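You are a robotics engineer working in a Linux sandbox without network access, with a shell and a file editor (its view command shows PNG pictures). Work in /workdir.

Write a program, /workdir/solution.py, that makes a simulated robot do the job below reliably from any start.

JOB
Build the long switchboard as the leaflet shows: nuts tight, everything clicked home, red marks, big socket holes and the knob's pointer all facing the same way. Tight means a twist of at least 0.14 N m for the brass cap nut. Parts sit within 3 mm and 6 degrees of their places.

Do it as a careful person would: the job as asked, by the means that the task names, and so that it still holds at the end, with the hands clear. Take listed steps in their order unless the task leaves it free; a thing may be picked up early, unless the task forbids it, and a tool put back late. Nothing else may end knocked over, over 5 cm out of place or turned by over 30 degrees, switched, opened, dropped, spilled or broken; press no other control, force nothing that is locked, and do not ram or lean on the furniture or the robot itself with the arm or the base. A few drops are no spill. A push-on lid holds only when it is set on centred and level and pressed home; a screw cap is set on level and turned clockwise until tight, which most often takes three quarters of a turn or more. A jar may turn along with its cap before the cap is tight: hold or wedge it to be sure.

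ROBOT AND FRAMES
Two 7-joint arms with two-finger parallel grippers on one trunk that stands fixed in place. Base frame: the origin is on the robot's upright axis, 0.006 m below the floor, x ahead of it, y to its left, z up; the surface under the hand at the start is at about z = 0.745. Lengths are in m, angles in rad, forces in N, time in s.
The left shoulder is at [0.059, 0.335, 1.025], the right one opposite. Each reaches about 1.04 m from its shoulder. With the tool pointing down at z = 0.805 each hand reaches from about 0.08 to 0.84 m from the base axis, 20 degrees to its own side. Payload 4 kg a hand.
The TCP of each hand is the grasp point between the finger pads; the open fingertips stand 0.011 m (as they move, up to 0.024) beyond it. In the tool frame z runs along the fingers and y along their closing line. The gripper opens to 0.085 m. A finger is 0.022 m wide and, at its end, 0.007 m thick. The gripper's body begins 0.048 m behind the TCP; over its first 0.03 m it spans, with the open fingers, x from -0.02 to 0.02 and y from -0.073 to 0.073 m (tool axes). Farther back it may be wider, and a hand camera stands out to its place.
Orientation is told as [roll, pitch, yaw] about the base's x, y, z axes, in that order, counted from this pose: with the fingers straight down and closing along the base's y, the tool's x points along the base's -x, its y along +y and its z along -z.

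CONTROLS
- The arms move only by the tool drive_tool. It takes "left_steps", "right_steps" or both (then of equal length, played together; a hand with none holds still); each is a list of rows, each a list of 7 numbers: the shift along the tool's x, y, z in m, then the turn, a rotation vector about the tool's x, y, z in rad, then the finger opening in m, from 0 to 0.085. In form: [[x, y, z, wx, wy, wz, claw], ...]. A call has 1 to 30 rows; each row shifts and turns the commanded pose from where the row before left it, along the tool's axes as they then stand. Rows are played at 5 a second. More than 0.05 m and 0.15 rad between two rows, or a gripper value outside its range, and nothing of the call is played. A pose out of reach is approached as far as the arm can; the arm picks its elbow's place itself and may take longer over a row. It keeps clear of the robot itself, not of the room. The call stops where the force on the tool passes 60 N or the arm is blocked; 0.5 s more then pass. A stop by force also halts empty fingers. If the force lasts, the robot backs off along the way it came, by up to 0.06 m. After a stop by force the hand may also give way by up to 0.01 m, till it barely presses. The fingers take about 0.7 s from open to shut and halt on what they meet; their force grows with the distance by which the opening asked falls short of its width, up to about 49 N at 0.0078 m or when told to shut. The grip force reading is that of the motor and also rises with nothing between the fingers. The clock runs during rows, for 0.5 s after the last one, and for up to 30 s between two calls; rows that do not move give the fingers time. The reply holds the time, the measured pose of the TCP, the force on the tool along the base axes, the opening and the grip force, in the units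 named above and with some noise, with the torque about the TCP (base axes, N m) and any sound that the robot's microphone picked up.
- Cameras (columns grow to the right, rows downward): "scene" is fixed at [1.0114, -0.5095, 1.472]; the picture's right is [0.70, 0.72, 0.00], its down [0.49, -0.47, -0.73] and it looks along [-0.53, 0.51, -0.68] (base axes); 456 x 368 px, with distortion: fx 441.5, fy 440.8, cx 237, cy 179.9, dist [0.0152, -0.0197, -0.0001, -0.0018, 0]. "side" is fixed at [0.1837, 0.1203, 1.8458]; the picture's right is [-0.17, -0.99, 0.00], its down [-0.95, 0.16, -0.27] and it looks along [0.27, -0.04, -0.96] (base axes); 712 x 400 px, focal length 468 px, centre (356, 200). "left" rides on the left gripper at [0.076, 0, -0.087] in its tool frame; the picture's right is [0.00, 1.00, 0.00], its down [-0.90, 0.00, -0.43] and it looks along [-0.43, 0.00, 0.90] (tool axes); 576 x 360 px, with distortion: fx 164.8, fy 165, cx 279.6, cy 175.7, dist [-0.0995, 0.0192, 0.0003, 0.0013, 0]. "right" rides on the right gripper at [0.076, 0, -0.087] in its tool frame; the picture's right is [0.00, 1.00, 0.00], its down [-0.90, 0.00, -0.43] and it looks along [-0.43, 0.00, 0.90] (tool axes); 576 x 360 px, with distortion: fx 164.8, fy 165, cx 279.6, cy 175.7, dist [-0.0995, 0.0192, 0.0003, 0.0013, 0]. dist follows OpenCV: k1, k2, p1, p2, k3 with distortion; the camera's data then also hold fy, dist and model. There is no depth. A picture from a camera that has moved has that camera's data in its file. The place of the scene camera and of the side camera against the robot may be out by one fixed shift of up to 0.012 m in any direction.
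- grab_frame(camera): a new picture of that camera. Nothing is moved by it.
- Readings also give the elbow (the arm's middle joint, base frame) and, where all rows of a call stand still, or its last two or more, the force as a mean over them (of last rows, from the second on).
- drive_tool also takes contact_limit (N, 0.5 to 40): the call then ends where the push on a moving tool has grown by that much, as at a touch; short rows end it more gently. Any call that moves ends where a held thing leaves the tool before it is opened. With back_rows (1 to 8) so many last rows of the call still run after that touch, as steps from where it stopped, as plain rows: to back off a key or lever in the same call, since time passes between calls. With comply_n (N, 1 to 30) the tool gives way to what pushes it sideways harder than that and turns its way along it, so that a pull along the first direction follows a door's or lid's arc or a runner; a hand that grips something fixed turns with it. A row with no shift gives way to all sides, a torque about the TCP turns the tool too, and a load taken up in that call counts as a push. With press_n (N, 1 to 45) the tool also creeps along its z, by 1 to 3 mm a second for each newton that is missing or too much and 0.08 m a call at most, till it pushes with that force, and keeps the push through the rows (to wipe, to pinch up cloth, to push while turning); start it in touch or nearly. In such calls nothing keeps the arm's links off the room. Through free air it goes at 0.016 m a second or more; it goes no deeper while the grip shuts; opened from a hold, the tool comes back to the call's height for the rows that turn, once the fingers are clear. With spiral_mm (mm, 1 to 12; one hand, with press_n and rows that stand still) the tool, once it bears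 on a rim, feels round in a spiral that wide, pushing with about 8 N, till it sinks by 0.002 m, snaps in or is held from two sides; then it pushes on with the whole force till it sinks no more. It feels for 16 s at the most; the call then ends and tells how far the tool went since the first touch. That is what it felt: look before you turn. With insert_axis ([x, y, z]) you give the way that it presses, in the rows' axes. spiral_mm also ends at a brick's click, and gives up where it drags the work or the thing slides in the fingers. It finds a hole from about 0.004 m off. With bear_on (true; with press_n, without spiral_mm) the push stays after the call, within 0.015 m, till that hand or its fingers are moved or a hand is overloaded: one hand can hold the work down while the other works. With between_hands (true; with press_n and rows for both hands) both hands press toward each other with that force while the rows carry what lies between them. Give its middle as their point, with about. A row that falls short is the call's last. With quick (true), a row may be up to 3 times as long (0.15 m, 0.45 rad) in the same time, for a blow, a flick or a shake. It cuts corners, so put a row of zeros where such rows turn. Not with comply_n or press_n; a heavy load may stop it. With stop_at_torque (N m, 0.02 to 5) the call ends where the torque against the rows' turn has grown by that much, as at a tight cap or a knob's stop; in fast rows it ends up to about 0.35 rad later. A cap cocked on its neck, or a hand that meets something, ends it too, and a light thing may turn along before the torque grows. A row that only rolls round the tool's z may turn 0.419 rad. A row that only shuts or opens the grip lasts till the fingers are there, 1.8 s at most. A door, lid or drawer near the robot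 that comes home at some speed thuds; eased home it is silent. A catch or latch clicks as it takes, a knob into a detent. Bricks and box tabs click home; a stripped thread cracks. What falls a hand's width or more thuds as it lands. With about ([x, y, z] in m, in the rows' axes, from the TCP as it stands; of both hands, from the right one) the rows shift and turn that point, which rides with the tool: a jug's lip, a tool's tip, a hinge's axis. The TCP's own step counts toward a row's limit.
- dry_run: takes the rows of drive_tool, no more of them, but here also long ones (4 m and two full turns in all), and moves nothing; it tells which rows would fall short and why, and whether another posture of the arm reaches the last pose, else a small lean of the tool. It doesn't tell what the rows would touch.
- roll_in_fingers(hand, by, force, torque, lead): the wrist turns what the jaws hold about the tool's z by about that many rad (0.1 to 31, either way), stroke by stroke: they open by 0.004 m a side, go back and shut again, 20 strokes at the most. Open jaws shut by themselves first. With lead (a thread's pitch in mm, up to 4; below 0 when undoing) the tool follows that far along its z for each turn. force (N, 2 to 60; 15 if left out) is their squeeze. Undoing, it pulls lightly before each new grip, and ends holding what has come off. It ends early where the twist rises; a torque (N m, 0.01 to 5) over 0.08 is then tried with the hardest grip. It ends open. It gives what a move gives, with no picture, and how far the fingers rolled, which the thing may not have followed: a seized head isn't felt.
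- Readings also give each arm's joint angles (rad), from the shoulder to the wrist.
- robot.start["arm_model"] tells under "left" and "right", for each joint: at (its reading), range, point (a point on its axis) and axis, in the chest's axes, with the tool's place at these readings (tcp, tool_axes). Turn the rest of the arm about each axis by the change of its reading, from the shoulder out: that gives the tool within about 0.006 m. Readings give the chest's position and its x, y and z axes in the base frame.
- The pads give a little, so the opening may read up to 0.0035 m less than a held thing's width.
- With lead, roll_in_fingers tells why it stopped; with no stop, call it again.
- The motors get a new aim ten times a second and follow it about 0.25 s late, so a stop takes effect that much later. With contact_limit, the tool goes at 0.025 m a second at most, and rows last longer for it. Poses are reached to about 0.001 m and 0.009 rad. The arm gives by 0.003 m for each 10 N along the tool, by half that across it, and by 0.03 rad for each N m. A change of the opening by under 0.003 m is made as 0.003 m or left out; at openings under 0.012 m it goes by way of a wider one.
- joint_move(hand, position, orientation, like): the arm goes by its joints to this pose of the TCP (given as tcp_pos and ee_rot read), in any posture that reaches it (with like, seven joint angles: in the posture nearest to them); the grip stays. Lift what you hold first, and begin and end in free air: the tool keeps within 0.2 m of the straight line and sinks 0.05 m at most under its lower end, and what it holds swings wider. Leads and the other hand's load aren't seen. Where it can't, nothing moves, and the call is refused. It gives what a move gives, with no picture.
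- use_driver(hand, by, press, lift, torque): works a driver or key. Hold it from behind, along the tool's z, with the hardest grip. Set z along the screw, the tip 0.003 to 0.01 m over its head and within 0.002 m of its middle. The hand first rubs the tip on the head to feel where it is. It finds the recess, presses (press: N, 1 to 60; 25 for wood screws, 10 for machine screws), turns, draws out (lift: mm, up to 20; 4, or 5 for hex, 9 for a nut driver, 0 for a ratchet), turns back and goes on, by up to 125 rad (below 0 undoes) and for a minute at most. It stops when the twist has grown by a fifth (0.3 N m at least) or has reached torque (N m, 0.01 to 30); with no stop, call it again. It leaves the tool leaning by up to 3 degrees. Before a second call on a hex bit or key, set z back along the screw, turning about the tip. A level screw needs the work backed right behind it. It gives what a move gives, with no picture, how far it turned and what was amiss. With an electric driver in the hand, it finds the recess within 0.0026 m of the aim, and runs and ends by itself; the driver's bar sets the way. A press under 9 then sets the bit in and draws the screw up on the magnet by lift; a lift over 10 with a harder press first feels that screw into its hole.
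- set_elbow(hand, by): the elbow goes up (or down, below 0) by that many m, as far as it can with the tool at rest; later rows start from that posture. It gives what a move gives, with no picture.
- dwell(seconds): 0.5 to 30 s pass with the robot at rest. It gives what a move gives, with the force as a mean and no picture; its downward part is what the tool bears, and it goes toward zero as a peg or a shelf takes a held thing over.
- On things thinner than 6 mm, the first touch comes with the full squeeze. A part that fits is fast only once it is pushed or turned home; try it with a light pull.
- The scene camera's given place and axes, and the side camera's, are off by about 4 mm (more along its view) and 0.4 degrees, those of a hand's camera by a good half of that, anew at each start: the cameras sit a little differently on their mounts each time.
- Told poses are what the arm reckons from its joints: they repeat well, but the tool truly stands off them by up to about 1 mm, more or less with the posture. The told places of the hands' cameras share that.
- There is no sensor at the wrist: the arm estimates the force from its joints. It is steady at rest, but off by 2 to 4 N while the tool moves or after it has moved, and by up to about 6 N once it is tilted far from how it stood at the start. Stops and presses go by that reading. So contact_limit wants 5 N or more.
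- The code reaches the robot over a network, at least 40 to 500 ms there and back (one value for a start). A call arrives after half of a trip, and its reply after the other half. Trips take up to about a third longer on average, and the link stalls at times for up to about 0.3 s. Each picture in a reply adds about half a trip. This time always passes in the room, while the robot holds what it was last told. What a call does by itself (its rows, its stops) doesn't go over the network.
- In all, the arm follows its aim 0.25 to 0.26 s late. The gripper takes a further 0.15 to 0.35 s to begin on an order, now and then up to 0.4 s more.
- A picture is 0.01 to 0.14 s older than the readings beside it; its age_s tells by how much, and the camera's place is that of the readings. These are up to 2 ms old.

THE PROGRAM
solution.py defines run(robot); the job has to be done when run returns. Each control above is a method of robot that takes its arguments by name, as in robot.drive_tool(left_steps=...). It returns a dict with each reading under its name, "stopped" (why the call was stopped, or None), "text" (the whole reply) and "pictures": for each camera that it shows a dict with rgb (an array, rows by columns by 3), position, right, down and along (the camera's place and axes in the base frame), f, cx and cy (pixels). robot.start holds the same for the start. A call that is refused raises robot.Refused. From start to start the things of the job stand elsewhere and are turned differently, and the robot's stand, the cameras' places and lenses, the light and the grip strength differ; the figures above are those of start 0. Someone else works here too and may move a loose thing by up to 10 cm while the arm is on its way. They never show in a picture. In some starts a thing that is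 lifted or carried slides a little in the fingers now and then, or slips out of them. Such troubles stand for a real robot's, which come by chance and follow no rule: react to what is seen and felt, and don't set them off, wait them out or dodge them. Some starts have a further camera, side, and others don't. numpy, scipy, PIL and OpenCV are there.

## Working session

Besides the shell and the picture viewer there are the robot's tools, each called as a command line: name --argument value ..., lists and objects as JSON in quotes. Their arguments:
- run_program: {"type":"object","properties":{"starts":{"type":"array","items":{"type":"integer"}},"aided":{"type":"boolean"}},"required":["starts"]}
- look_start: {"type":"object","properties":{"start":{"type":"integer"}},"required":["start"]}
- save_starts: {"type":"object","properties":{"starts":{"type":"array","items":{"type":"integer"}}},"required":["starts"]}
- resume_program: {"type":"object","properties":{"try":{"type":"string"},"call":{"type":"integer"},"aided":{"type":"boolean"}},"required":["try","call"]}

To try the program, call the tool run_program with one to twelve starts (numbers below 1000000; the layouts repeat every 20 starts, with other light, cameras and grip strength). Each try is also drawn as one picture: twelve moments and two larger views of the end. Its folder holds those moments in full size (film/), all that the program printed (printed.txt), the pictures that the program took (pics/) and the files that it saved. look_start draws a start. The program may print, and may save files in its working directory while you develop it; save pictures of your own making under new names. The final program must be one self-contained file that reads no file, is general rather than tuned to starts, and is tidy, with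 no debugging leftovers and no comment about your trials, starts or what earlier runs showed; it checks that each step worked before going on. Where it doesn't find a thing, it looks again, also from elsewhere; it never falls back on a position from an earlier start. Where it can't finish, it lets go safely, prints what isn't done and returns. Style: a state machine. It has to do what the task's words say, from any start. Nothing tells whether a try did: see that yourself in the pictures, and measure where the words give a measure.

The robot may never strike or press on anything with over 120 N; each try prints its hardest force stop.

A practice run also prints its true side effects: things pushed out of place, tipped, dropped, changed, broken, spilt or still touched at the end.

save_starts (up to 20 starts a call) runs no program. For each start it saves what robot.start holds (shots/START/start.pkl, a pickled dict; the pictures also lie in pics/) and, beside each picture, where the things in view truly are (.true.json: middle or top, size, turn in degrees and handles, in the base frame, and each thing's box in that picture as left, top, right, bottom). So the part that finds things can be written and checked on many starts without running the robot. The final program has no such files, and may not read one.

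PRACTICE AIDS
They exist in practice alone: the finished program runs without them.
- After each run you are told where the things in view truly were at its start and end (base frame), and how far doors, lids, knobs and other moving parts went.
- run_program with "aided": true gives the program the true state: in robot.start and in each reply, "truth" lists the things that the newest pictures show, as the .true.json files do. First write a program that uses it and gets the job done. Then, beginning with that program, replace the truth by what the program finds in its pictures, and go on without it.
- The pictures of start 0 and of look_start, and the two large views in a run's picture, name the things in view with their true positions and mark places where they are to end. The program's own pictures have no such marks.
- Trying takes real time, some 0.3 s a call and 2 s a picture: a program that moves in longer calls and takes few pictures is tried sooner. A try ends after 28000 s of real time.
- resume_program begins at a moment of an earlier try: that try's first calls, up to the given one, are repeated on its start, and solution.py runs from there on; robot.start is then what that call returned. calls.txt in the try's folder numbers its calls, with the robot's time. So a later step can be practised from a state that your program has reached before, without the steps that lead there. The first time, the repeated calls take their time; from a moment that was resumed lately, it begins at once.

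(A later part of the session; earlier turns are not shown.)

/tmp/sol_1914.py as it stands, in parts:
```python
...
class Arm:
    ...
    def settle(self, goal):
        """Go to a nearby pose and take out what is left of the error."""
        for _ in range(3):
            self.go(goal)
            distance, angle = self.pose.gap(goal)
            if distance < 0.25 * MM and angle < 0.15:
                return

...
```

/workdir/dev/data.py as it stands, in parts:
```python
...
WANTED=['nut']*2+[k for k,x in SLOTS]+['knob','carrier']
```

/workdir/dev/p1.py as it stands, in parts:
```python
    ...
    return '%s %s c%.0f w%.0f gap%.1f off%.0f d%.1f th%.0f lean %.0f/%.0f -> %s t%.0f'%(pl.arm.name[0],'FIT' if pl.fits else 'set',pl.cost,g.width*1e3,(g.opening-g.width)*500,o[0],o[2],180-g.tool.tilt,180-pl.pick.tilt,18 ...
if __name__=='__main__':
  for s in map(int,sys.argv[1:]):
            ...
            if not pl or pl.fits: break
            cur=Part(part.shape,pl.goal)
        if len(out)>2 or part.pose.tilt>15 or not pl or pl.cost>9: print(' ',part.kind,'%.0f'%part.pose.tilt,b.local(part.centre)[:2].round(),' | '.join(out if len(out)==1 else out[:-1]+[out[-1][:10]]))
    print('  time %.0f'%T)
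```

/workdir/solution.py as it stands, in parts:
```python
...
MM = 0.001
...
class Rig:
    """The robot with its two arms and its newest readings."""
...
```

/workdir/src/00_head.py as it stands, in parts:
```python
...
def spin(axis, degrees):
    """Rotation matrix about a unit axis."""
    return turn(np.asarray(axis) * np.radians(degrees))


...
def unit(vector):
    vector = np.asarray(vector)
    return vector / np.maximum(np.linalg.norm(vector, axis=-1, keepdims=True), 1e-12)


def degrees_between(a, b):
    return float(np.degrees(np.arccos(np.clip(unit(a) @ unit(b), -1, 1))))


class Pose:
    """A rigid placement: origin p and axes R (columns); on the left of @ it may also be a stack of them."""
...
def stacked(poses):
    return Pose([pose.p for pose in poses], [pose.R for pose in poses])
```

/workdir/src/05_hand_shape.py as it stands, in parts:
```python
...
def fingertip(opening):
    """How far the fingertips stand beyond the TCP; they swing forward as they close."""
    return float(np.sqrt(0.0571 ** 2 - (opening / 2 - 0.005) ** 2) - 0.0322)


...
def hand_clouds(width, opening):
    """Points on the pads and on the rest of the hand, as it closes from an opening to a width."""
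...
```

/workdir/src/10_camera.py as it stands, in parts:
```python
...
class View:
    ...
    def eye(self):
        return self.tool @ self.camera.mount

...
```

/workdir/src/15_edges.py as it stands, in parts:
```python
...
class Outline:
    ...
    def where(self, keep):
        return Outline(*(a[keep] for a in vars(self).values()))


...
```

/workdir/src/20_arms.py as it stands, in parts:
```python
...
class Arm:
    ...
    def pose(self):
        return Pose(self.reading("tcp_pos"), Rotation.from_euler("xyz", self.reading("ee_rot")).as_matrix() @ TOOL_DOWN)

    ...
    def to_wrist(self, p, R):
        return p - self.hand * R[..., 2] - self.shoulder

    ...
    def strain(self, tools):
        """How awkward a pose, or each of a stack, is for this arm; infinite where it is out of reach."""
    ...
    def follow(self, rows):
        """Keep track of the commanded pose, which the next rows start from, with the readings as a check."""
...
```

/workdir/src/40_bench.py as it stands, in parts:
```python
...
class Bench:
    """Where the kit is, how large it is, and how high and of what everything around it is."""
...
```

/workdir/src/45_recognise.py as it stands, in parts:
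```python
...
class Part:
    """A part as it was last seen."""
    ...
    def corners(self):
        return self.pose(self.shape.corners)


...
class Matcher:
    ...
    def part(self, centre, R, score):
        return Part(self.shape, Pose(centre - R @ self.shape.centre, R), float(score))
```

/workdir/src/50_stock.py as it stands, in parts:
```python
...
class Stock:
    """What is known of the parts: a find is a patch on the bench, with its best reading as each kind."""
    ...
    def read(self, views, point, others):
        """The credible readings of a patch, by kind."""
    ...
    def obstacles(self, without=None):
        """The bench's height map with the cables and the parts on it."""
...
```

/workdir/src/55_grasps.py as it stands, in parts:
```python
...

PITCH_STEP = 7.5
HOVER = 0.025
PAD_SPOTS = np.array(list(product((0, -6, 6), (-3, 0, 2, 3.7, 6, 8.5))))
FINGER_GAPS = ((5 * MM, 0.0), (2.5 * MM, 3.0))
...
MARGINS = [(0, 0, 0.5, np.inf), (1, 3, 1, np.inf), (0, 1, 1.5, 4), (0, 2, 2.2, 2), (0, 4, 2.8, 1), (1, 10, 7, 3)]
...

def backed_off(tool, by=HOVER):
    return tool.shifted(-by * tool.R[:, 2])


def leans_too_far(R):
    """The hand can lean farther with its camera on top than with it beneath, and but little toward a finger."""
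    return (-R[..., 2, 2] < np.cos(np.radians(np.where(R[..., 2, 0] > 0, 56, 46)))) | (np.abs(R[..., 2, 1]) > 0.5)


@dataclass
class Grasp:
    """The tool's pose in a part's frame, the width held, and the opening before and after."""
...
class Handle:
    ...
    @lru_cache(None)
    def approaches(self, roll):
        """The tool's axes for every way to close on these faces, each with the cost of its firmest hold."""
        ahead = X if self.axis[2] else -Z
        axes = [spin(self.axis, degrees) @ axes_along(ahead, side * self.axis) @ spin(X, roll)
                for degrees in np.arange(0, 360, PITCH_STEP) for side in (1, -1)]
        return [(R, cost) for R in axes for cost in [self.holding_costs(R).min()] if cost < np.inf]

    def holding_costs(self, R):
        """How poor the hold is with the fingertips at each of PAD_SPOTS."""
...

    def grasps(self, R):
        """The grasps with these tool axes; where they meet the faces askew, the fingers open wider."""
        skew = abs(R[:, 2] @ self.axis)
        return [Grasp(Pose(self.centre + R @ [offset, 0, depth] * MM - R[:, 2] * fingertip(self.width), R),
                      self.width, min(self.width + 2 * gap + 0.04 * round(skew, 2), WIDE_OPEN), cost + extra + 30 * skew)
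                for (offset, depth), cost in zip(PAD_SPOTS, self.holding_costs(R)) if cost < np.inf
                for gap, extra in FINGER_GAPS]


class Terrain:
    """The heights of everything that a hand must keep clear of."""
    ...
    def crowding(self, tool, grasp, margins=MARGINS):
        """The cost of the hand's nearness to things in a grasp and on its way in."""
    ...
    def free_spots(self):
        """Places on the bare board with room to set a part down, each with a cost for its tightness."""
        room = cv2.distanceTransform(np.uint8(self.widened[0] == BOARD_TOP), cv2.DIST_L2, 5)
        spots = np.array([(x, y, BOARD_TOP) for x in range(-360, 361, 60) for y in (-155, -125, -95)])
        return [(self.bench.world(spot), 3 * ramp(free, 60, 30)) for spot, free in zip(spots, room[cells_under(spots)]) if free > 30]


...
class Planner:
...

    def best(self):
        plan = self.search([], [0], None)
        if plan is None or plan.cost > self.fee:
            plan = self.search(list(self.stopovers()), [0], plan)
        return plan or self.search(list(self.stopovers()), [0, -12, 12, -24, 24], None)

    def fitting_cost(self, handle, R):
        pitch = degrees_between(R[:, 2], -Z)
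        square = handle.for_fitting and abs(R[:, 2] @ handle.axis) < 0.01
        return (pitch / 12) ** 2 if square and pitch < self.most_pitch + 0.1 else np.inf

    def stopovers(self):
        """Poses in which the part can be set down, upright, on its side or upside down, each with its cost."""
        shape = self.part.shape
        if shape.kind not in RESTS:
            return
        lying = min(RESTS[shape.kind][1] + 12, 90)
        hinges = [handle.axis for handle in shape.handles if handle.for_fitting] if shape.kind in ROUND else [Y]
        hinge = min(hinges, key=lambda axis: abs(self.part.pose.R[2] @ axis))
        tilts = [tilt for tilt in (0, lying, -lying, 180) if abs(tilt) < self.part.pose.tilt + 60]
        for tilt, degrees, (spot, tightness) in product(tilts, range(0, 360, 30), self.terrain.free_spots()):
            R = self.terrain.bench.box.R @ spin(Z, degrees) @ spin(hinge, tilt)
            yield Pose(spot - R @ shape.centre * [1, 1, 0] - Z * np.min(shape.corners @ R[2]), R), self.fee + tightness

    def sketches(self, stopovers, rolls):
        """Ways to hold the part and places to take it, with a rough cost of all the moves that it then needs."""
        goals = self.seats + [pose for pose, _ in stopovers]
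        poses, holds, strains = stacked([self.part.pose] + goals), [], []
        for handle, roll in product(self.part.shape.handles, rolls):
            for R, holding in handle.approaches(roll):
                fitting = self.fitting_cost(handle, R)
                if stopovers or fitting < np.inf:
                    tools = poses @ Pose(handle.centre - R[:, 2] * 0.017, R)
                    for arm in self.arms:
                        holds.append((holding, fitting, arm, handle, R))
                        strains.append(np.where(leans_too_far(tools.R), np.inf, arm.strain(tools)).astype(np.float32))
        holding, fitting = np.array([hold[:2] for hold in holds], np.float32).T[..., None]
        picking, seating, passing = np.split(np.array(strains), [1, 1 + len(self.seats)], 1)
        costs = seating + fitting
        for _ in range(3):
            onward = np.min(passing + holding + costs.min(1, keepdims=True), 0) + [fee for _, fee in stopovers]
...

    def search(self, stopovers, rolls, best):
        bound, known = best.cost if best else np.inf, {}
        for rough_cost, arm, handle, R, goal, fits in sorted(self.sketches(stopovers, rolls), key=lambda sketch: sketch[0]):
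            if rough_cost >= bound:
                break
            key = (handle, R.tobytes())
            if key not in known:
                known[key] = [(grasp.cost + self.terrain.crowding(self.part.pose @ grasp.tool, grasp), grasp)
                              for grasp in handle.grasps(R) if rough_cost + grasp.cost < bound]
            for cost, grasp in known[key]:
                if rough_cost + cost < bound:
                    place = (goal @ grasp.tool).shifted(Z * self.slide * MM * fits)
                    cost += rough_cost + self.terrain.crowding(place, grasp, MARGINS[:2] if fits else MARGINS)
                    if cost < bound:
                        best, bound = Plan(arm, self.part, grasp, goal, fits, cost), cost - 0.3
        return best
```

```bash
cd /workdir && python - <<'EOF'
p='src/55_grasps.py'; s=open(p).read()
s=s.replace('''        """The tool's axes for every way to close on these faces, each with the cost of its firmest hold."""''','''        """The tool's axes for every way to close on these faces, each with its holding costs."""''')
s=s.replace("return [(R, cost) for R in axes for cost in [self.holding_costs(R).min()] if cost < np.inf]","return [(R, costs) for R in axes for costs in [self.holding_costs(R)] if costs.min() < np.inf]")
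s=s.replace('''    def grasps(self, R):''','''    def grazing_costs(self, R, ups, floors):
        """How near the hand comes to level ground, for each of PAD_SPOTS and each way up of the part."""
        up = ups @ R
        tools = (ups @ self.centre - floors - up[:, 2] * fingertip(self.width)) / MM + PAD_SPOTS @ up[:, ::2].T
        lows = [tools + np.min(cloud @ up.T, 0) / MM for cloud in hand_clouds(self.width, self.width)]
        return sum(np.where(lows[piece] < above, penalty, 0) for piece, _, above, penalty in MARGINS)

    def grasps(self, R):''')
a=s.index('def leans_too_far'); b=s.index('@dataclass\nclass Grasp')
s=s[:a]+s[b:]
s=s.replace("PITCH_STEP = 7.5","MOST_LEAN, PITCH_STEP = 56, 7.5")
s=s.replace('''

def backed_off''','''
# How many degrees short of standing upright, and of lying on its side, a part may be let go and still settle there
SETTLING = dict(switch=(6, 30), lamp=(8, 32), holder=(10, 30), socket=(22, 32), fan=(25, 25), knob=(30, 15),
                nut=(22, 15), carrier=(3, 15))


def backed_off''',1)
a=s.index('    def best(self):'); b=s.index('    def search(')
s=s[:a]+'''    def best(self):
        plan = self.search(self.sketches([], [0]), None)
        if self.part.kind in RESTS and (plan is None or plan.cost > self.fee):
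            spots = self.terrain.free_spots()
            plan = self.search(self.sketches(spots, [0]), plan) or self.search(self.sketches(spots, SKEWS), None)
        return plan

    def fitting_cost(self, handle, R):
        pitch = degrees_between(R[:, 2], -Z)
        square = handle.for_fitting and abs(R[:, 2] @ handle.axis) < 0.01
        return (pitch / 12) ** 2 if square and pitch < self.most_pitch + 0.1 else np.inf

    def releases(self):
        """Attitudes to let go in: upright, nearly so, on its side, nearly so, and upside down."""
        shape, up = self.part.shape, self.part.pose.R[2]
        hinges = [handle.axis for handle in shape.handles if handle.for_fitting] if shape.kind in ROUND else [Y]
        hinge = min(hinges, key=lambda axis: abs(up @ axis))
        hinge = hinge if np.cross(up, Z) @ hinge > 0 else -hinge
        lying, (to_stand, to_lie) = RESTS[shape.kind][1], SETTLING[shape.kind]
        tilts = [0, to_stand, lying, lying + to_lie, 180]
        return np.array([spin(hinge, tilt) for tilt in tilts[:1 + 2 * (up[2] < 0.8) + 2 * (up[2] < -0.5)]])

    def stopovers(self, releases, spots):
        shape = self.part.shape
        for release, degrees, (spot, _) in product(releases, range(0, 360, 30), spots):
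            R = self.terrain.bench.box.R @ spin(Z, degrees) @ release
            yield Pose(spot - R @ shape.centre * [1, 1, 0] - Z * np.min(shape.corners @ R[2]), R)

    def sketches(self, spots, skews):
        """Ways to hold the part and places to take it, with a rough cost of all the moves that it then needs."""
        releases = self.releases() if spots else np.zeros((0, 3, 3))
        goals = self.seats + list(self.stopovers(releases, spots))
        poses, ups = stacked([self.part.pose] + goals), releases[:, 2]
        floors, holds, tables = np.min(self.part.shape.corners @ ups.T, 0), [], []
        for handle, skew in product(self.part.shape.handles, skews):
            for R, holding in handle.approaches(skew):
                fitting = self.fitting_cost(handle, R)
                if spots or fitting < np.inf:
                    tools = poses @ Pose(handle.centre - R[:, 2] * 0.017, R)
                    leaning = np.where(-tools.R[:, 2, 2] < np.cos(np.radians(MOST_LEAN)), np.inf, 0)
                    grazing = handle.grazing_costs(R, ups, floors)
                    holds += [(arm, handle, R) for arm in self.arms]
                    tables += [(np.float32(arm.strain(tools) + leaning), [fitting], holding, grazing) for arm in self.arms]
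        strains, fitting, holding, grazing = map(np.array, zip(*tables))
        picking, seating, passing = np.split(strains, [1, 1 + len(self.seats)], 1)
        seating += fitting
        if spots:
            passing += self.outlook(passing.reshape(len(holds), len(ups), -1, len(spots)), seating.min(1),
                                    holding, grazing, [tightness for _, tightness in spots]).ravel()
        costs = picking + np.hstack([seating + (0 if self.part.pose.tilt < 35 else np.inf), passing])
        return sorted([(costs[row, column], *holds[row], goals[column], column < len(self.seats))
                       for row in np.flatnonzero(costs.min(1) < np.inf) for column in np.argsort(costs[row])[:40]],
                      key=lambda sketch: sketch[0])

    def outlook(self, strains, seating, holding, grazing, tightness):
        """The cost of stopping over in each attitude, turn and spot, with the up to three moves that follow."""
        nearly = np.arange(grazing.shape[2]) % 2
        carrying = holding + seating[:, None]
        for _ in range(3):
            onward = np.min(strains + np.min(grazing + carrying[..., None], 1)[..., None, None], 0)
            costs = onward[np.arange(len(nearly)) - nearly] + 2 * nearly[:, None, None] + tightness + self.fee
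            placing = np.min(strains + costs, (2, 3))
            carrying = np.minimum(carrying, holding + np.min(grazing + placing[:, None], 2))
        return costs

'''+s[b:]
s=s.replace('''    def search(self, stopovers, rolls, best):
''','''    def search(self, sketches, best):
        """The cheapest plan once the hold and the room for the hand are counted in."""
''').replace("in sorted(self.sketches(stopovers, rolls), key=lambda sketch: sketch[0]):","in sketches:")
s=s.replace("def approaches(self, roll):","def approaches(self, skew):").replace("spin(X, roll)","spin(X, skew)").replace("HOVER = 0.025\n","SKEWS = (0, -12, 12, -24, 24)\nHOVER = 0.025\n")
open(p,'w').write(s)
p='dev/p1.py'; s=open(p).read()
s=s.replace("if len(out)>2 or part.pose.tilt>15 or not pl or pl.cost>9:","if len(out)>2 or not pl:").replace("' | '.join(out if len(out)==1 else out[:-1]+[out[-1][:10]])","' | '.join(out if len(out)==1 else out[:-1]+[out[-1][:8]]).replace(' gap5.0','').replace('.0','').replace('  ',' ')")
open(p,'w').write(s)
EOF
cd dev; time python p1.py 0 1 3 5 6 7 8 9 10 12 13 14 | grep -v time | cut -c1-300 | sed 's/^\(== [0-9]*\).*/\1/'
```

```text
== 0
== 1
== 3
  nut 180 [ 397. -219.] r set c51 w18 off-6 d3.7 th165 lean 15/15 -> [ 300. -125.] t180 | r set c49 w18 off0 d2 th150 lean 30/45 -> [ 293. -124.] t105 | r set c31 w18 off-0 d2 th60 lean 45/38 -> [ 297. -125.] t22 | r FIT c3
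== 5
  holder 176 [-159. -234.] r set c37 w30 off-6 d3.7 th135 lean 42/26 -> [300. -89.] t109 | r set c31 w53 off-6 d3.7 th60 lean 49/50 -> [ -1. -124.] t10 | l FIT c1
== 6
  carrier 90 [474.  30.] r set c30 w30 off0 d0 th90 lean 1/0 -> [ 360. -111.] t90 | r set c24 w30 off-6 d2 th52 lean 37/52 -> [  0. -125.] t0 | l FIT c1
== 7
  switch 70 [-226.  102.] l set c25 w55 off0 d2 th90 lean 20/20 -> [  5. -125.] t70 | r set c21 w55 off-0 d3.7 th38 lean 32/38 -> [300. -95.] t0 | r FIT c1
== 8
  carrier 90 [444. -64.] r set c38 w24 gap2.5 off6 d3.7 th90 lean 1/0 -> [ 300. -139.] t90 | r set c25 w30 off6 d2 th45 lean 45/45 -> [  0. -125.] t0 | l FIT c3
== 9
  switch 173 [-248.  117.] l set c64 w34 off6 d0 th142 lean 40/37 -> [  0. -125.] t180 | l set c41 w34 off6 d0 th142 lean 37/43 -> [ -5. -122.] t100 | l set c31 w55 off-0 d3.7 th83 lean 17/13 -> [ -4. -122.] t70 | l set c3
  carrier 90 [ 217. -211.] r set c32 w25 off-6 d3.7 th90 lean 1/0 -> [ -12. -118.] t90 | l set c29 w32 off6 d3.7 th45 lean 45/45 -> [-60. -95.] t0 | l FIT c0
== 10
  nut 180 [ 366. -214.] r set c43 w18 off-0 d2 th150 lean 30/45 -> [353. -94.] t105 | r set c29 w18 off-0 d2 th60 lean 45/38 -> [ 178. -126.] t22 | r FIT c5
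  switch 53 [-347.   92.] NONE
  carrier 96 [   4. -207.] r set c35 w25 off-6 d3.7 th90 lean 6/0 -> [374. -95.] t90 | r set c25 w31 off-6 d2 th45 lean 45/45 -> [ -0. -125.] t0 | l FIT c2
== 12
  nut 90 [ 378. -208.] r set c33 w18 off0 d3.7 th98 lean 10/7 -> [306. -97.] t90 | r set c25 w18 off0 d2 th60 lean 30/38 -> [300. -98.] t22 | r FIT c3
  switch 70 [-238. -216.] l set c29 w54 off0 d-3 th75 lean 5/5 -> [ -5. -125.] t70 | l set c23 w54 off0 d3.7 th22 lean 48/22 -> [-60. -95.] t0 | l FIT c2
  carrier 90 [452.  -3.] r set c33 w24 off6 d3.7 th90 lean 1/0 -> [  0. -109.] t90 | l set c24 w31 off6 d2 th45 lean 45/45 -> [  0. -125.] t0 | l FIT c1
== 13
== 14
  switch 180 [-295.  117.] l set c37 w32 off6 d0 th142 lean 37/42 -> [ -5. -122.] t100 | l set c28 w53 off-0 d3.7 th82 lean 18/12 -> [ -4. -122.] t70 | l set c28 w53 off0 d3.7 th52 lean 18/53 -> [-60. -95.] t0 | l FIT c2
  switch 70 [-228. -231.] l set c25 w53 off0 d3.7 th98 lean 28/27 -> [ -4. -122.] t70 | r set c24 w53 off-0 d3.7 th52 lean 18/52 -> [300. -95.] t0 | r FIT c2
  carrier 119 [ 190. -204.] l set c40 w24 off-6 d-0 th105 lean 14/15 -> [-60. -81.] t90 | r set c36 w30 off6 d2 th52 lean 37/53 -> [  0. -125.] t0 | l FIT c1
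real	0m43.159s
user	0m42.956s
sys	0m0.168s
```

```bash
cd /workdir/dev && python - <<'EOF'
p='p1.py'; s=open(p).read()
s=s.replace("cur=Part(part.shape,pl.goal)","cur=settle(part.shape,pl.goal)")
s=s.replace("if __name__==","""def settle(sh,g):
    t=g.tilt; r=max(x for x in RESTS[sh.kind] if x<=t+0.5); R=spin(unit(np.cross(g.R[:,2],Z)),t-r)@g.R; c=g(sh.centre)
    p=c-R@sh.centre; p[2]=g(sh.corners)[:,2].min()-np.min(sh.corners@R[2]); return Part(sh,Pose(p,R))
def load(s):
    p_,R_,k,h,su,cab,parts=pickle.load(open('/tmp/st%d.pkl'%s,'rb')); b=Bench(Pose(p_,R_),k); b.height,b.surface=h,su; st=Stock(b,WANTED); st.cables=cab
    st.finds=[{kd:Part(st.shapes[kd],Pose(p,R),5000)} for kd,p,R in parts]
    class R0: start=pickle.load(open(f'/workdir/shots/{s}/start.pkl','rb'))
    return b,st,Rig(R0)
if __name__==""")
open(p,'w').write(s)
EOF
cat > p2.py <<'EOF'
from p1 import *
for s,tl in ((10,53),(9,173)):
    b,st,rig=load(s); part=[p for p in st.loose if abs(p.pose.tilt-tl)<2][0]; te=Terrain(b,st.obstacles(part)); a=rig.arms[0]
    print(s,part.centre,a.span,a.shoulder,part.pose.R.round(2).tolist())
    for h in part.shape.handles:
        for sk in SKEWS:
            o=[]
            for R,_ in h.approaches(sk):
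                g=h.grasps(R); T=part.pose@g[0].tool
                if T.tilt>124: o.append((float(a.strain(T)),min(x.cost+te.crowding(part.pose@x.tool,x) for x in g),180-T.tilt,np.linalg.norm(a.to_wrist(T.p,T.R))))
            if o and sk in(0,-24,24): o=np.array(o); print(' w%.0f'%(h.width*1e3),sk,len(o),np.isfinite(o[:,:2]).sum(0),o[np.argmin(np.minimum(o[:,0],999)+np.minimum(o[:,1],998))])
EOF
python p2.py
```

```text
10 [0.77 0.36 0.76] (np.float64(0.2632491623479182), np.float64(0.7222920991305221)) [0.06 0.33 1.02] [[-0.08, -0.59, 0.8], [1.0, -0.06, 0.05], [0.02, 0.8, 0.59]]
 w54 0 10 [0 0] [  inf   inf 53.49  0.99]
 w54 -24 8 [0 0] [  inf   inf 41.65  0.86]
 w54 24 8 [0 0] [  inf   inf 41.65  0.86]
 w22 0 30 [ 7 30] [ 0.31  0.   14.06  0.64]
 w22 -24 28 [ 9 25] [ 1.11 12.2  26.61  0.65]
 w22 24 28 [ 7 25] [ 1.29 12.2  28.56  0.67]
9 [0.58 0.37 0.75] (np.float64(0.2632619050425189), np.float64(0.7222443504869841)) [0.06 0.33 1.02] [[-0.97, 0.22, 0.01], [0.22, 0.97, -0.13], [-0.04, -0.12, -0.99]]
 w55 0 30 [18  1] [ 3.52 28.79 47.59  0.32]
 w55 -24 10 [2 0] [ 3.89   inf 49.64  0.45]
 w55 24 10 [7 0] [ 2.2    inf 37.83  0.67]
 w22 0 30 [30  1] [ 6.66 17.07 52.1   0.65]
 w22 -24 28 [26  0] [ 1.08   inf 21.83  0.64]
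 w22 24 28 [26  0] [ 0.98   inf 21.83  0.64]
 w34 0 26 [16  7] [ 3.52  7.9  47.59  0.32]
 w11 0 30 [30  2] [ 4.25 12.05 52.1   0.65]
```

```bash
cd /workdir && python - <<'EOF'
p='src/55_grasps.py'; s=open(p).read()
s=s.replace('''        tilts = [0, to_stand, lying, lying + to_lie, 180]
        return np.array([spin(hinge, tilt) for tilt in tilts[:1 + 2 * (up[2] < 0.8) + 2 * (up[2] < -0.5)]])
''','''        tilts = [0, to_stand] * int(up[2] < 0.85) + [lying, lying + to_lie] * int(up[2] < -0.2)
        as_it_lies = self.terrain.bench.box.R.T @ self.part.pose.R if tilts else np.eye(3)
        return np.array([spin(hinge, tilt) for tilt in tilts] + [as_it_lies])
''').replace("upright, nearly so, on its side, nearly so, and upside down.","upright, nearly so, on its side, nearly so, and as it lies now.")
open(p,'w').write(s)
EOF
cd dev; time python p1.py 0 1 3 5 6 7 8 9 10 12 13 14 | grep -v time | cut -c1-300 | sed 's/^\(== [0-9]*\).*/\1/; s/ -> \[[^]]*\]//g; s/ set//g' | tr '\n' ' ' | sed 's/==/\n==/g'
```

```text
== 0 
== 1 
== 3   nut 180 [ 397. -219.] r c51 w18 off-6 d3.7 th165 lean 15/15 t180 | r c59 w18 off6 d0 th158 lean 22/54 t105 | r c27 w18 off-0 d2 th52 lean 38/30 t22 | r FIT c2 
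== 5   holder 176 [-159. -234.] r c37 w30 off-6 d3.7 th135 lean 42/26 t109 | r c22 w53 off-0 d3.7 th38 lean 42/38 t0 | l FIT c1 
== 6   carrier 90 [474.  30.] r c30 w30 off0 d0 th90 lean 1/1 t90 | r c24 w30 off-6 d2 th52 lean 38/52 t0 | l FIT c1 
== 7   switch 70 [-226.  102.] l c25 w55 off0 d2 th90 lean 20/20 t70 | r c21 w55 off-0 d3.7 th38 lean 33/38 t0 | r FIT c1 
== 8   carrier 90 [444. -64.] r c38 w24 gap2.5 off6 d3.7 th90 lean 1/1 t90 | r c25 w30 off6 d2 th45 lean 45/45 t0 | l FIT c3 
== 9   switch 173 [-248.  117.] l c64 w34 off6 d0 th142 lean 40/40 t172 | l c23 w22 off0 d3.7 th45 lean 29/45 t0 | l FIT c1   carrier 90 [ 217. -211.] r c32 w25 off-6 d3.7 th90 lean 1/1 t90 | l c24 w32 off6 d2 th45 lean 45/45 t0 | l FIT c0 
== 10   nut 180 [ 366. -214.] r c43 w18 off-0 d2 th150 lean 30/45 t105 | r c25 w18 off0 d2 th52 lean 38/31 t22 | r FIT c2   carrier 96 [   4. -207.] r c36 w25 off-6 d3.7 th98 lean 3/3 t96 | r c25 w31 off-6 d2 th45 lean 45/45 t0 | l FIT c2 
== 12   nut 90 [ 378. -208.] r c37 w18 off-0 d3.7 th90 lean 7/7 t90 | r c29 w18 off0 d2 th60 lean 31/38 t22 | r FIT c1   switch 70 [-238. -216.] l c29 w54 off0 d-3 th75 lean 5/5 t70 | l c23 w54 off0 d3.7 th22 lean 48/22 t0 | l FIT c2   carrier 90 [452.  -3.] r c33 w24 off6 d3.7 th90 lean 1/1 t90 | l c25 w31 off-6 d2 th45 lean 45/45 t0 | l FIT c1 
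== 13 
== 14   switch 180 [-295.  117.] l c37 w32 off6 d0 th142 lean 37/42 t100 | l c24 w53 off0 d3.7 th52 lean 18/53 t0 | l FIT c2   switch 70 [-228. -231.] l c25 w53 off0 d3.7 th98 lean 28/28 t70 | l c24 w53 off6 d6 th45 lean 25/45 t0 | l FIT c2   carrier 119 [ 190. -204.] r c39 w24 off6 d0 th120 lean 1/15 t105 | r c24 w30 off-6 d2 th45 lean 45/45 t0 | l FIT c1 
real	0m41.793s
user	0m41.592s
sys	0m0.196s
```

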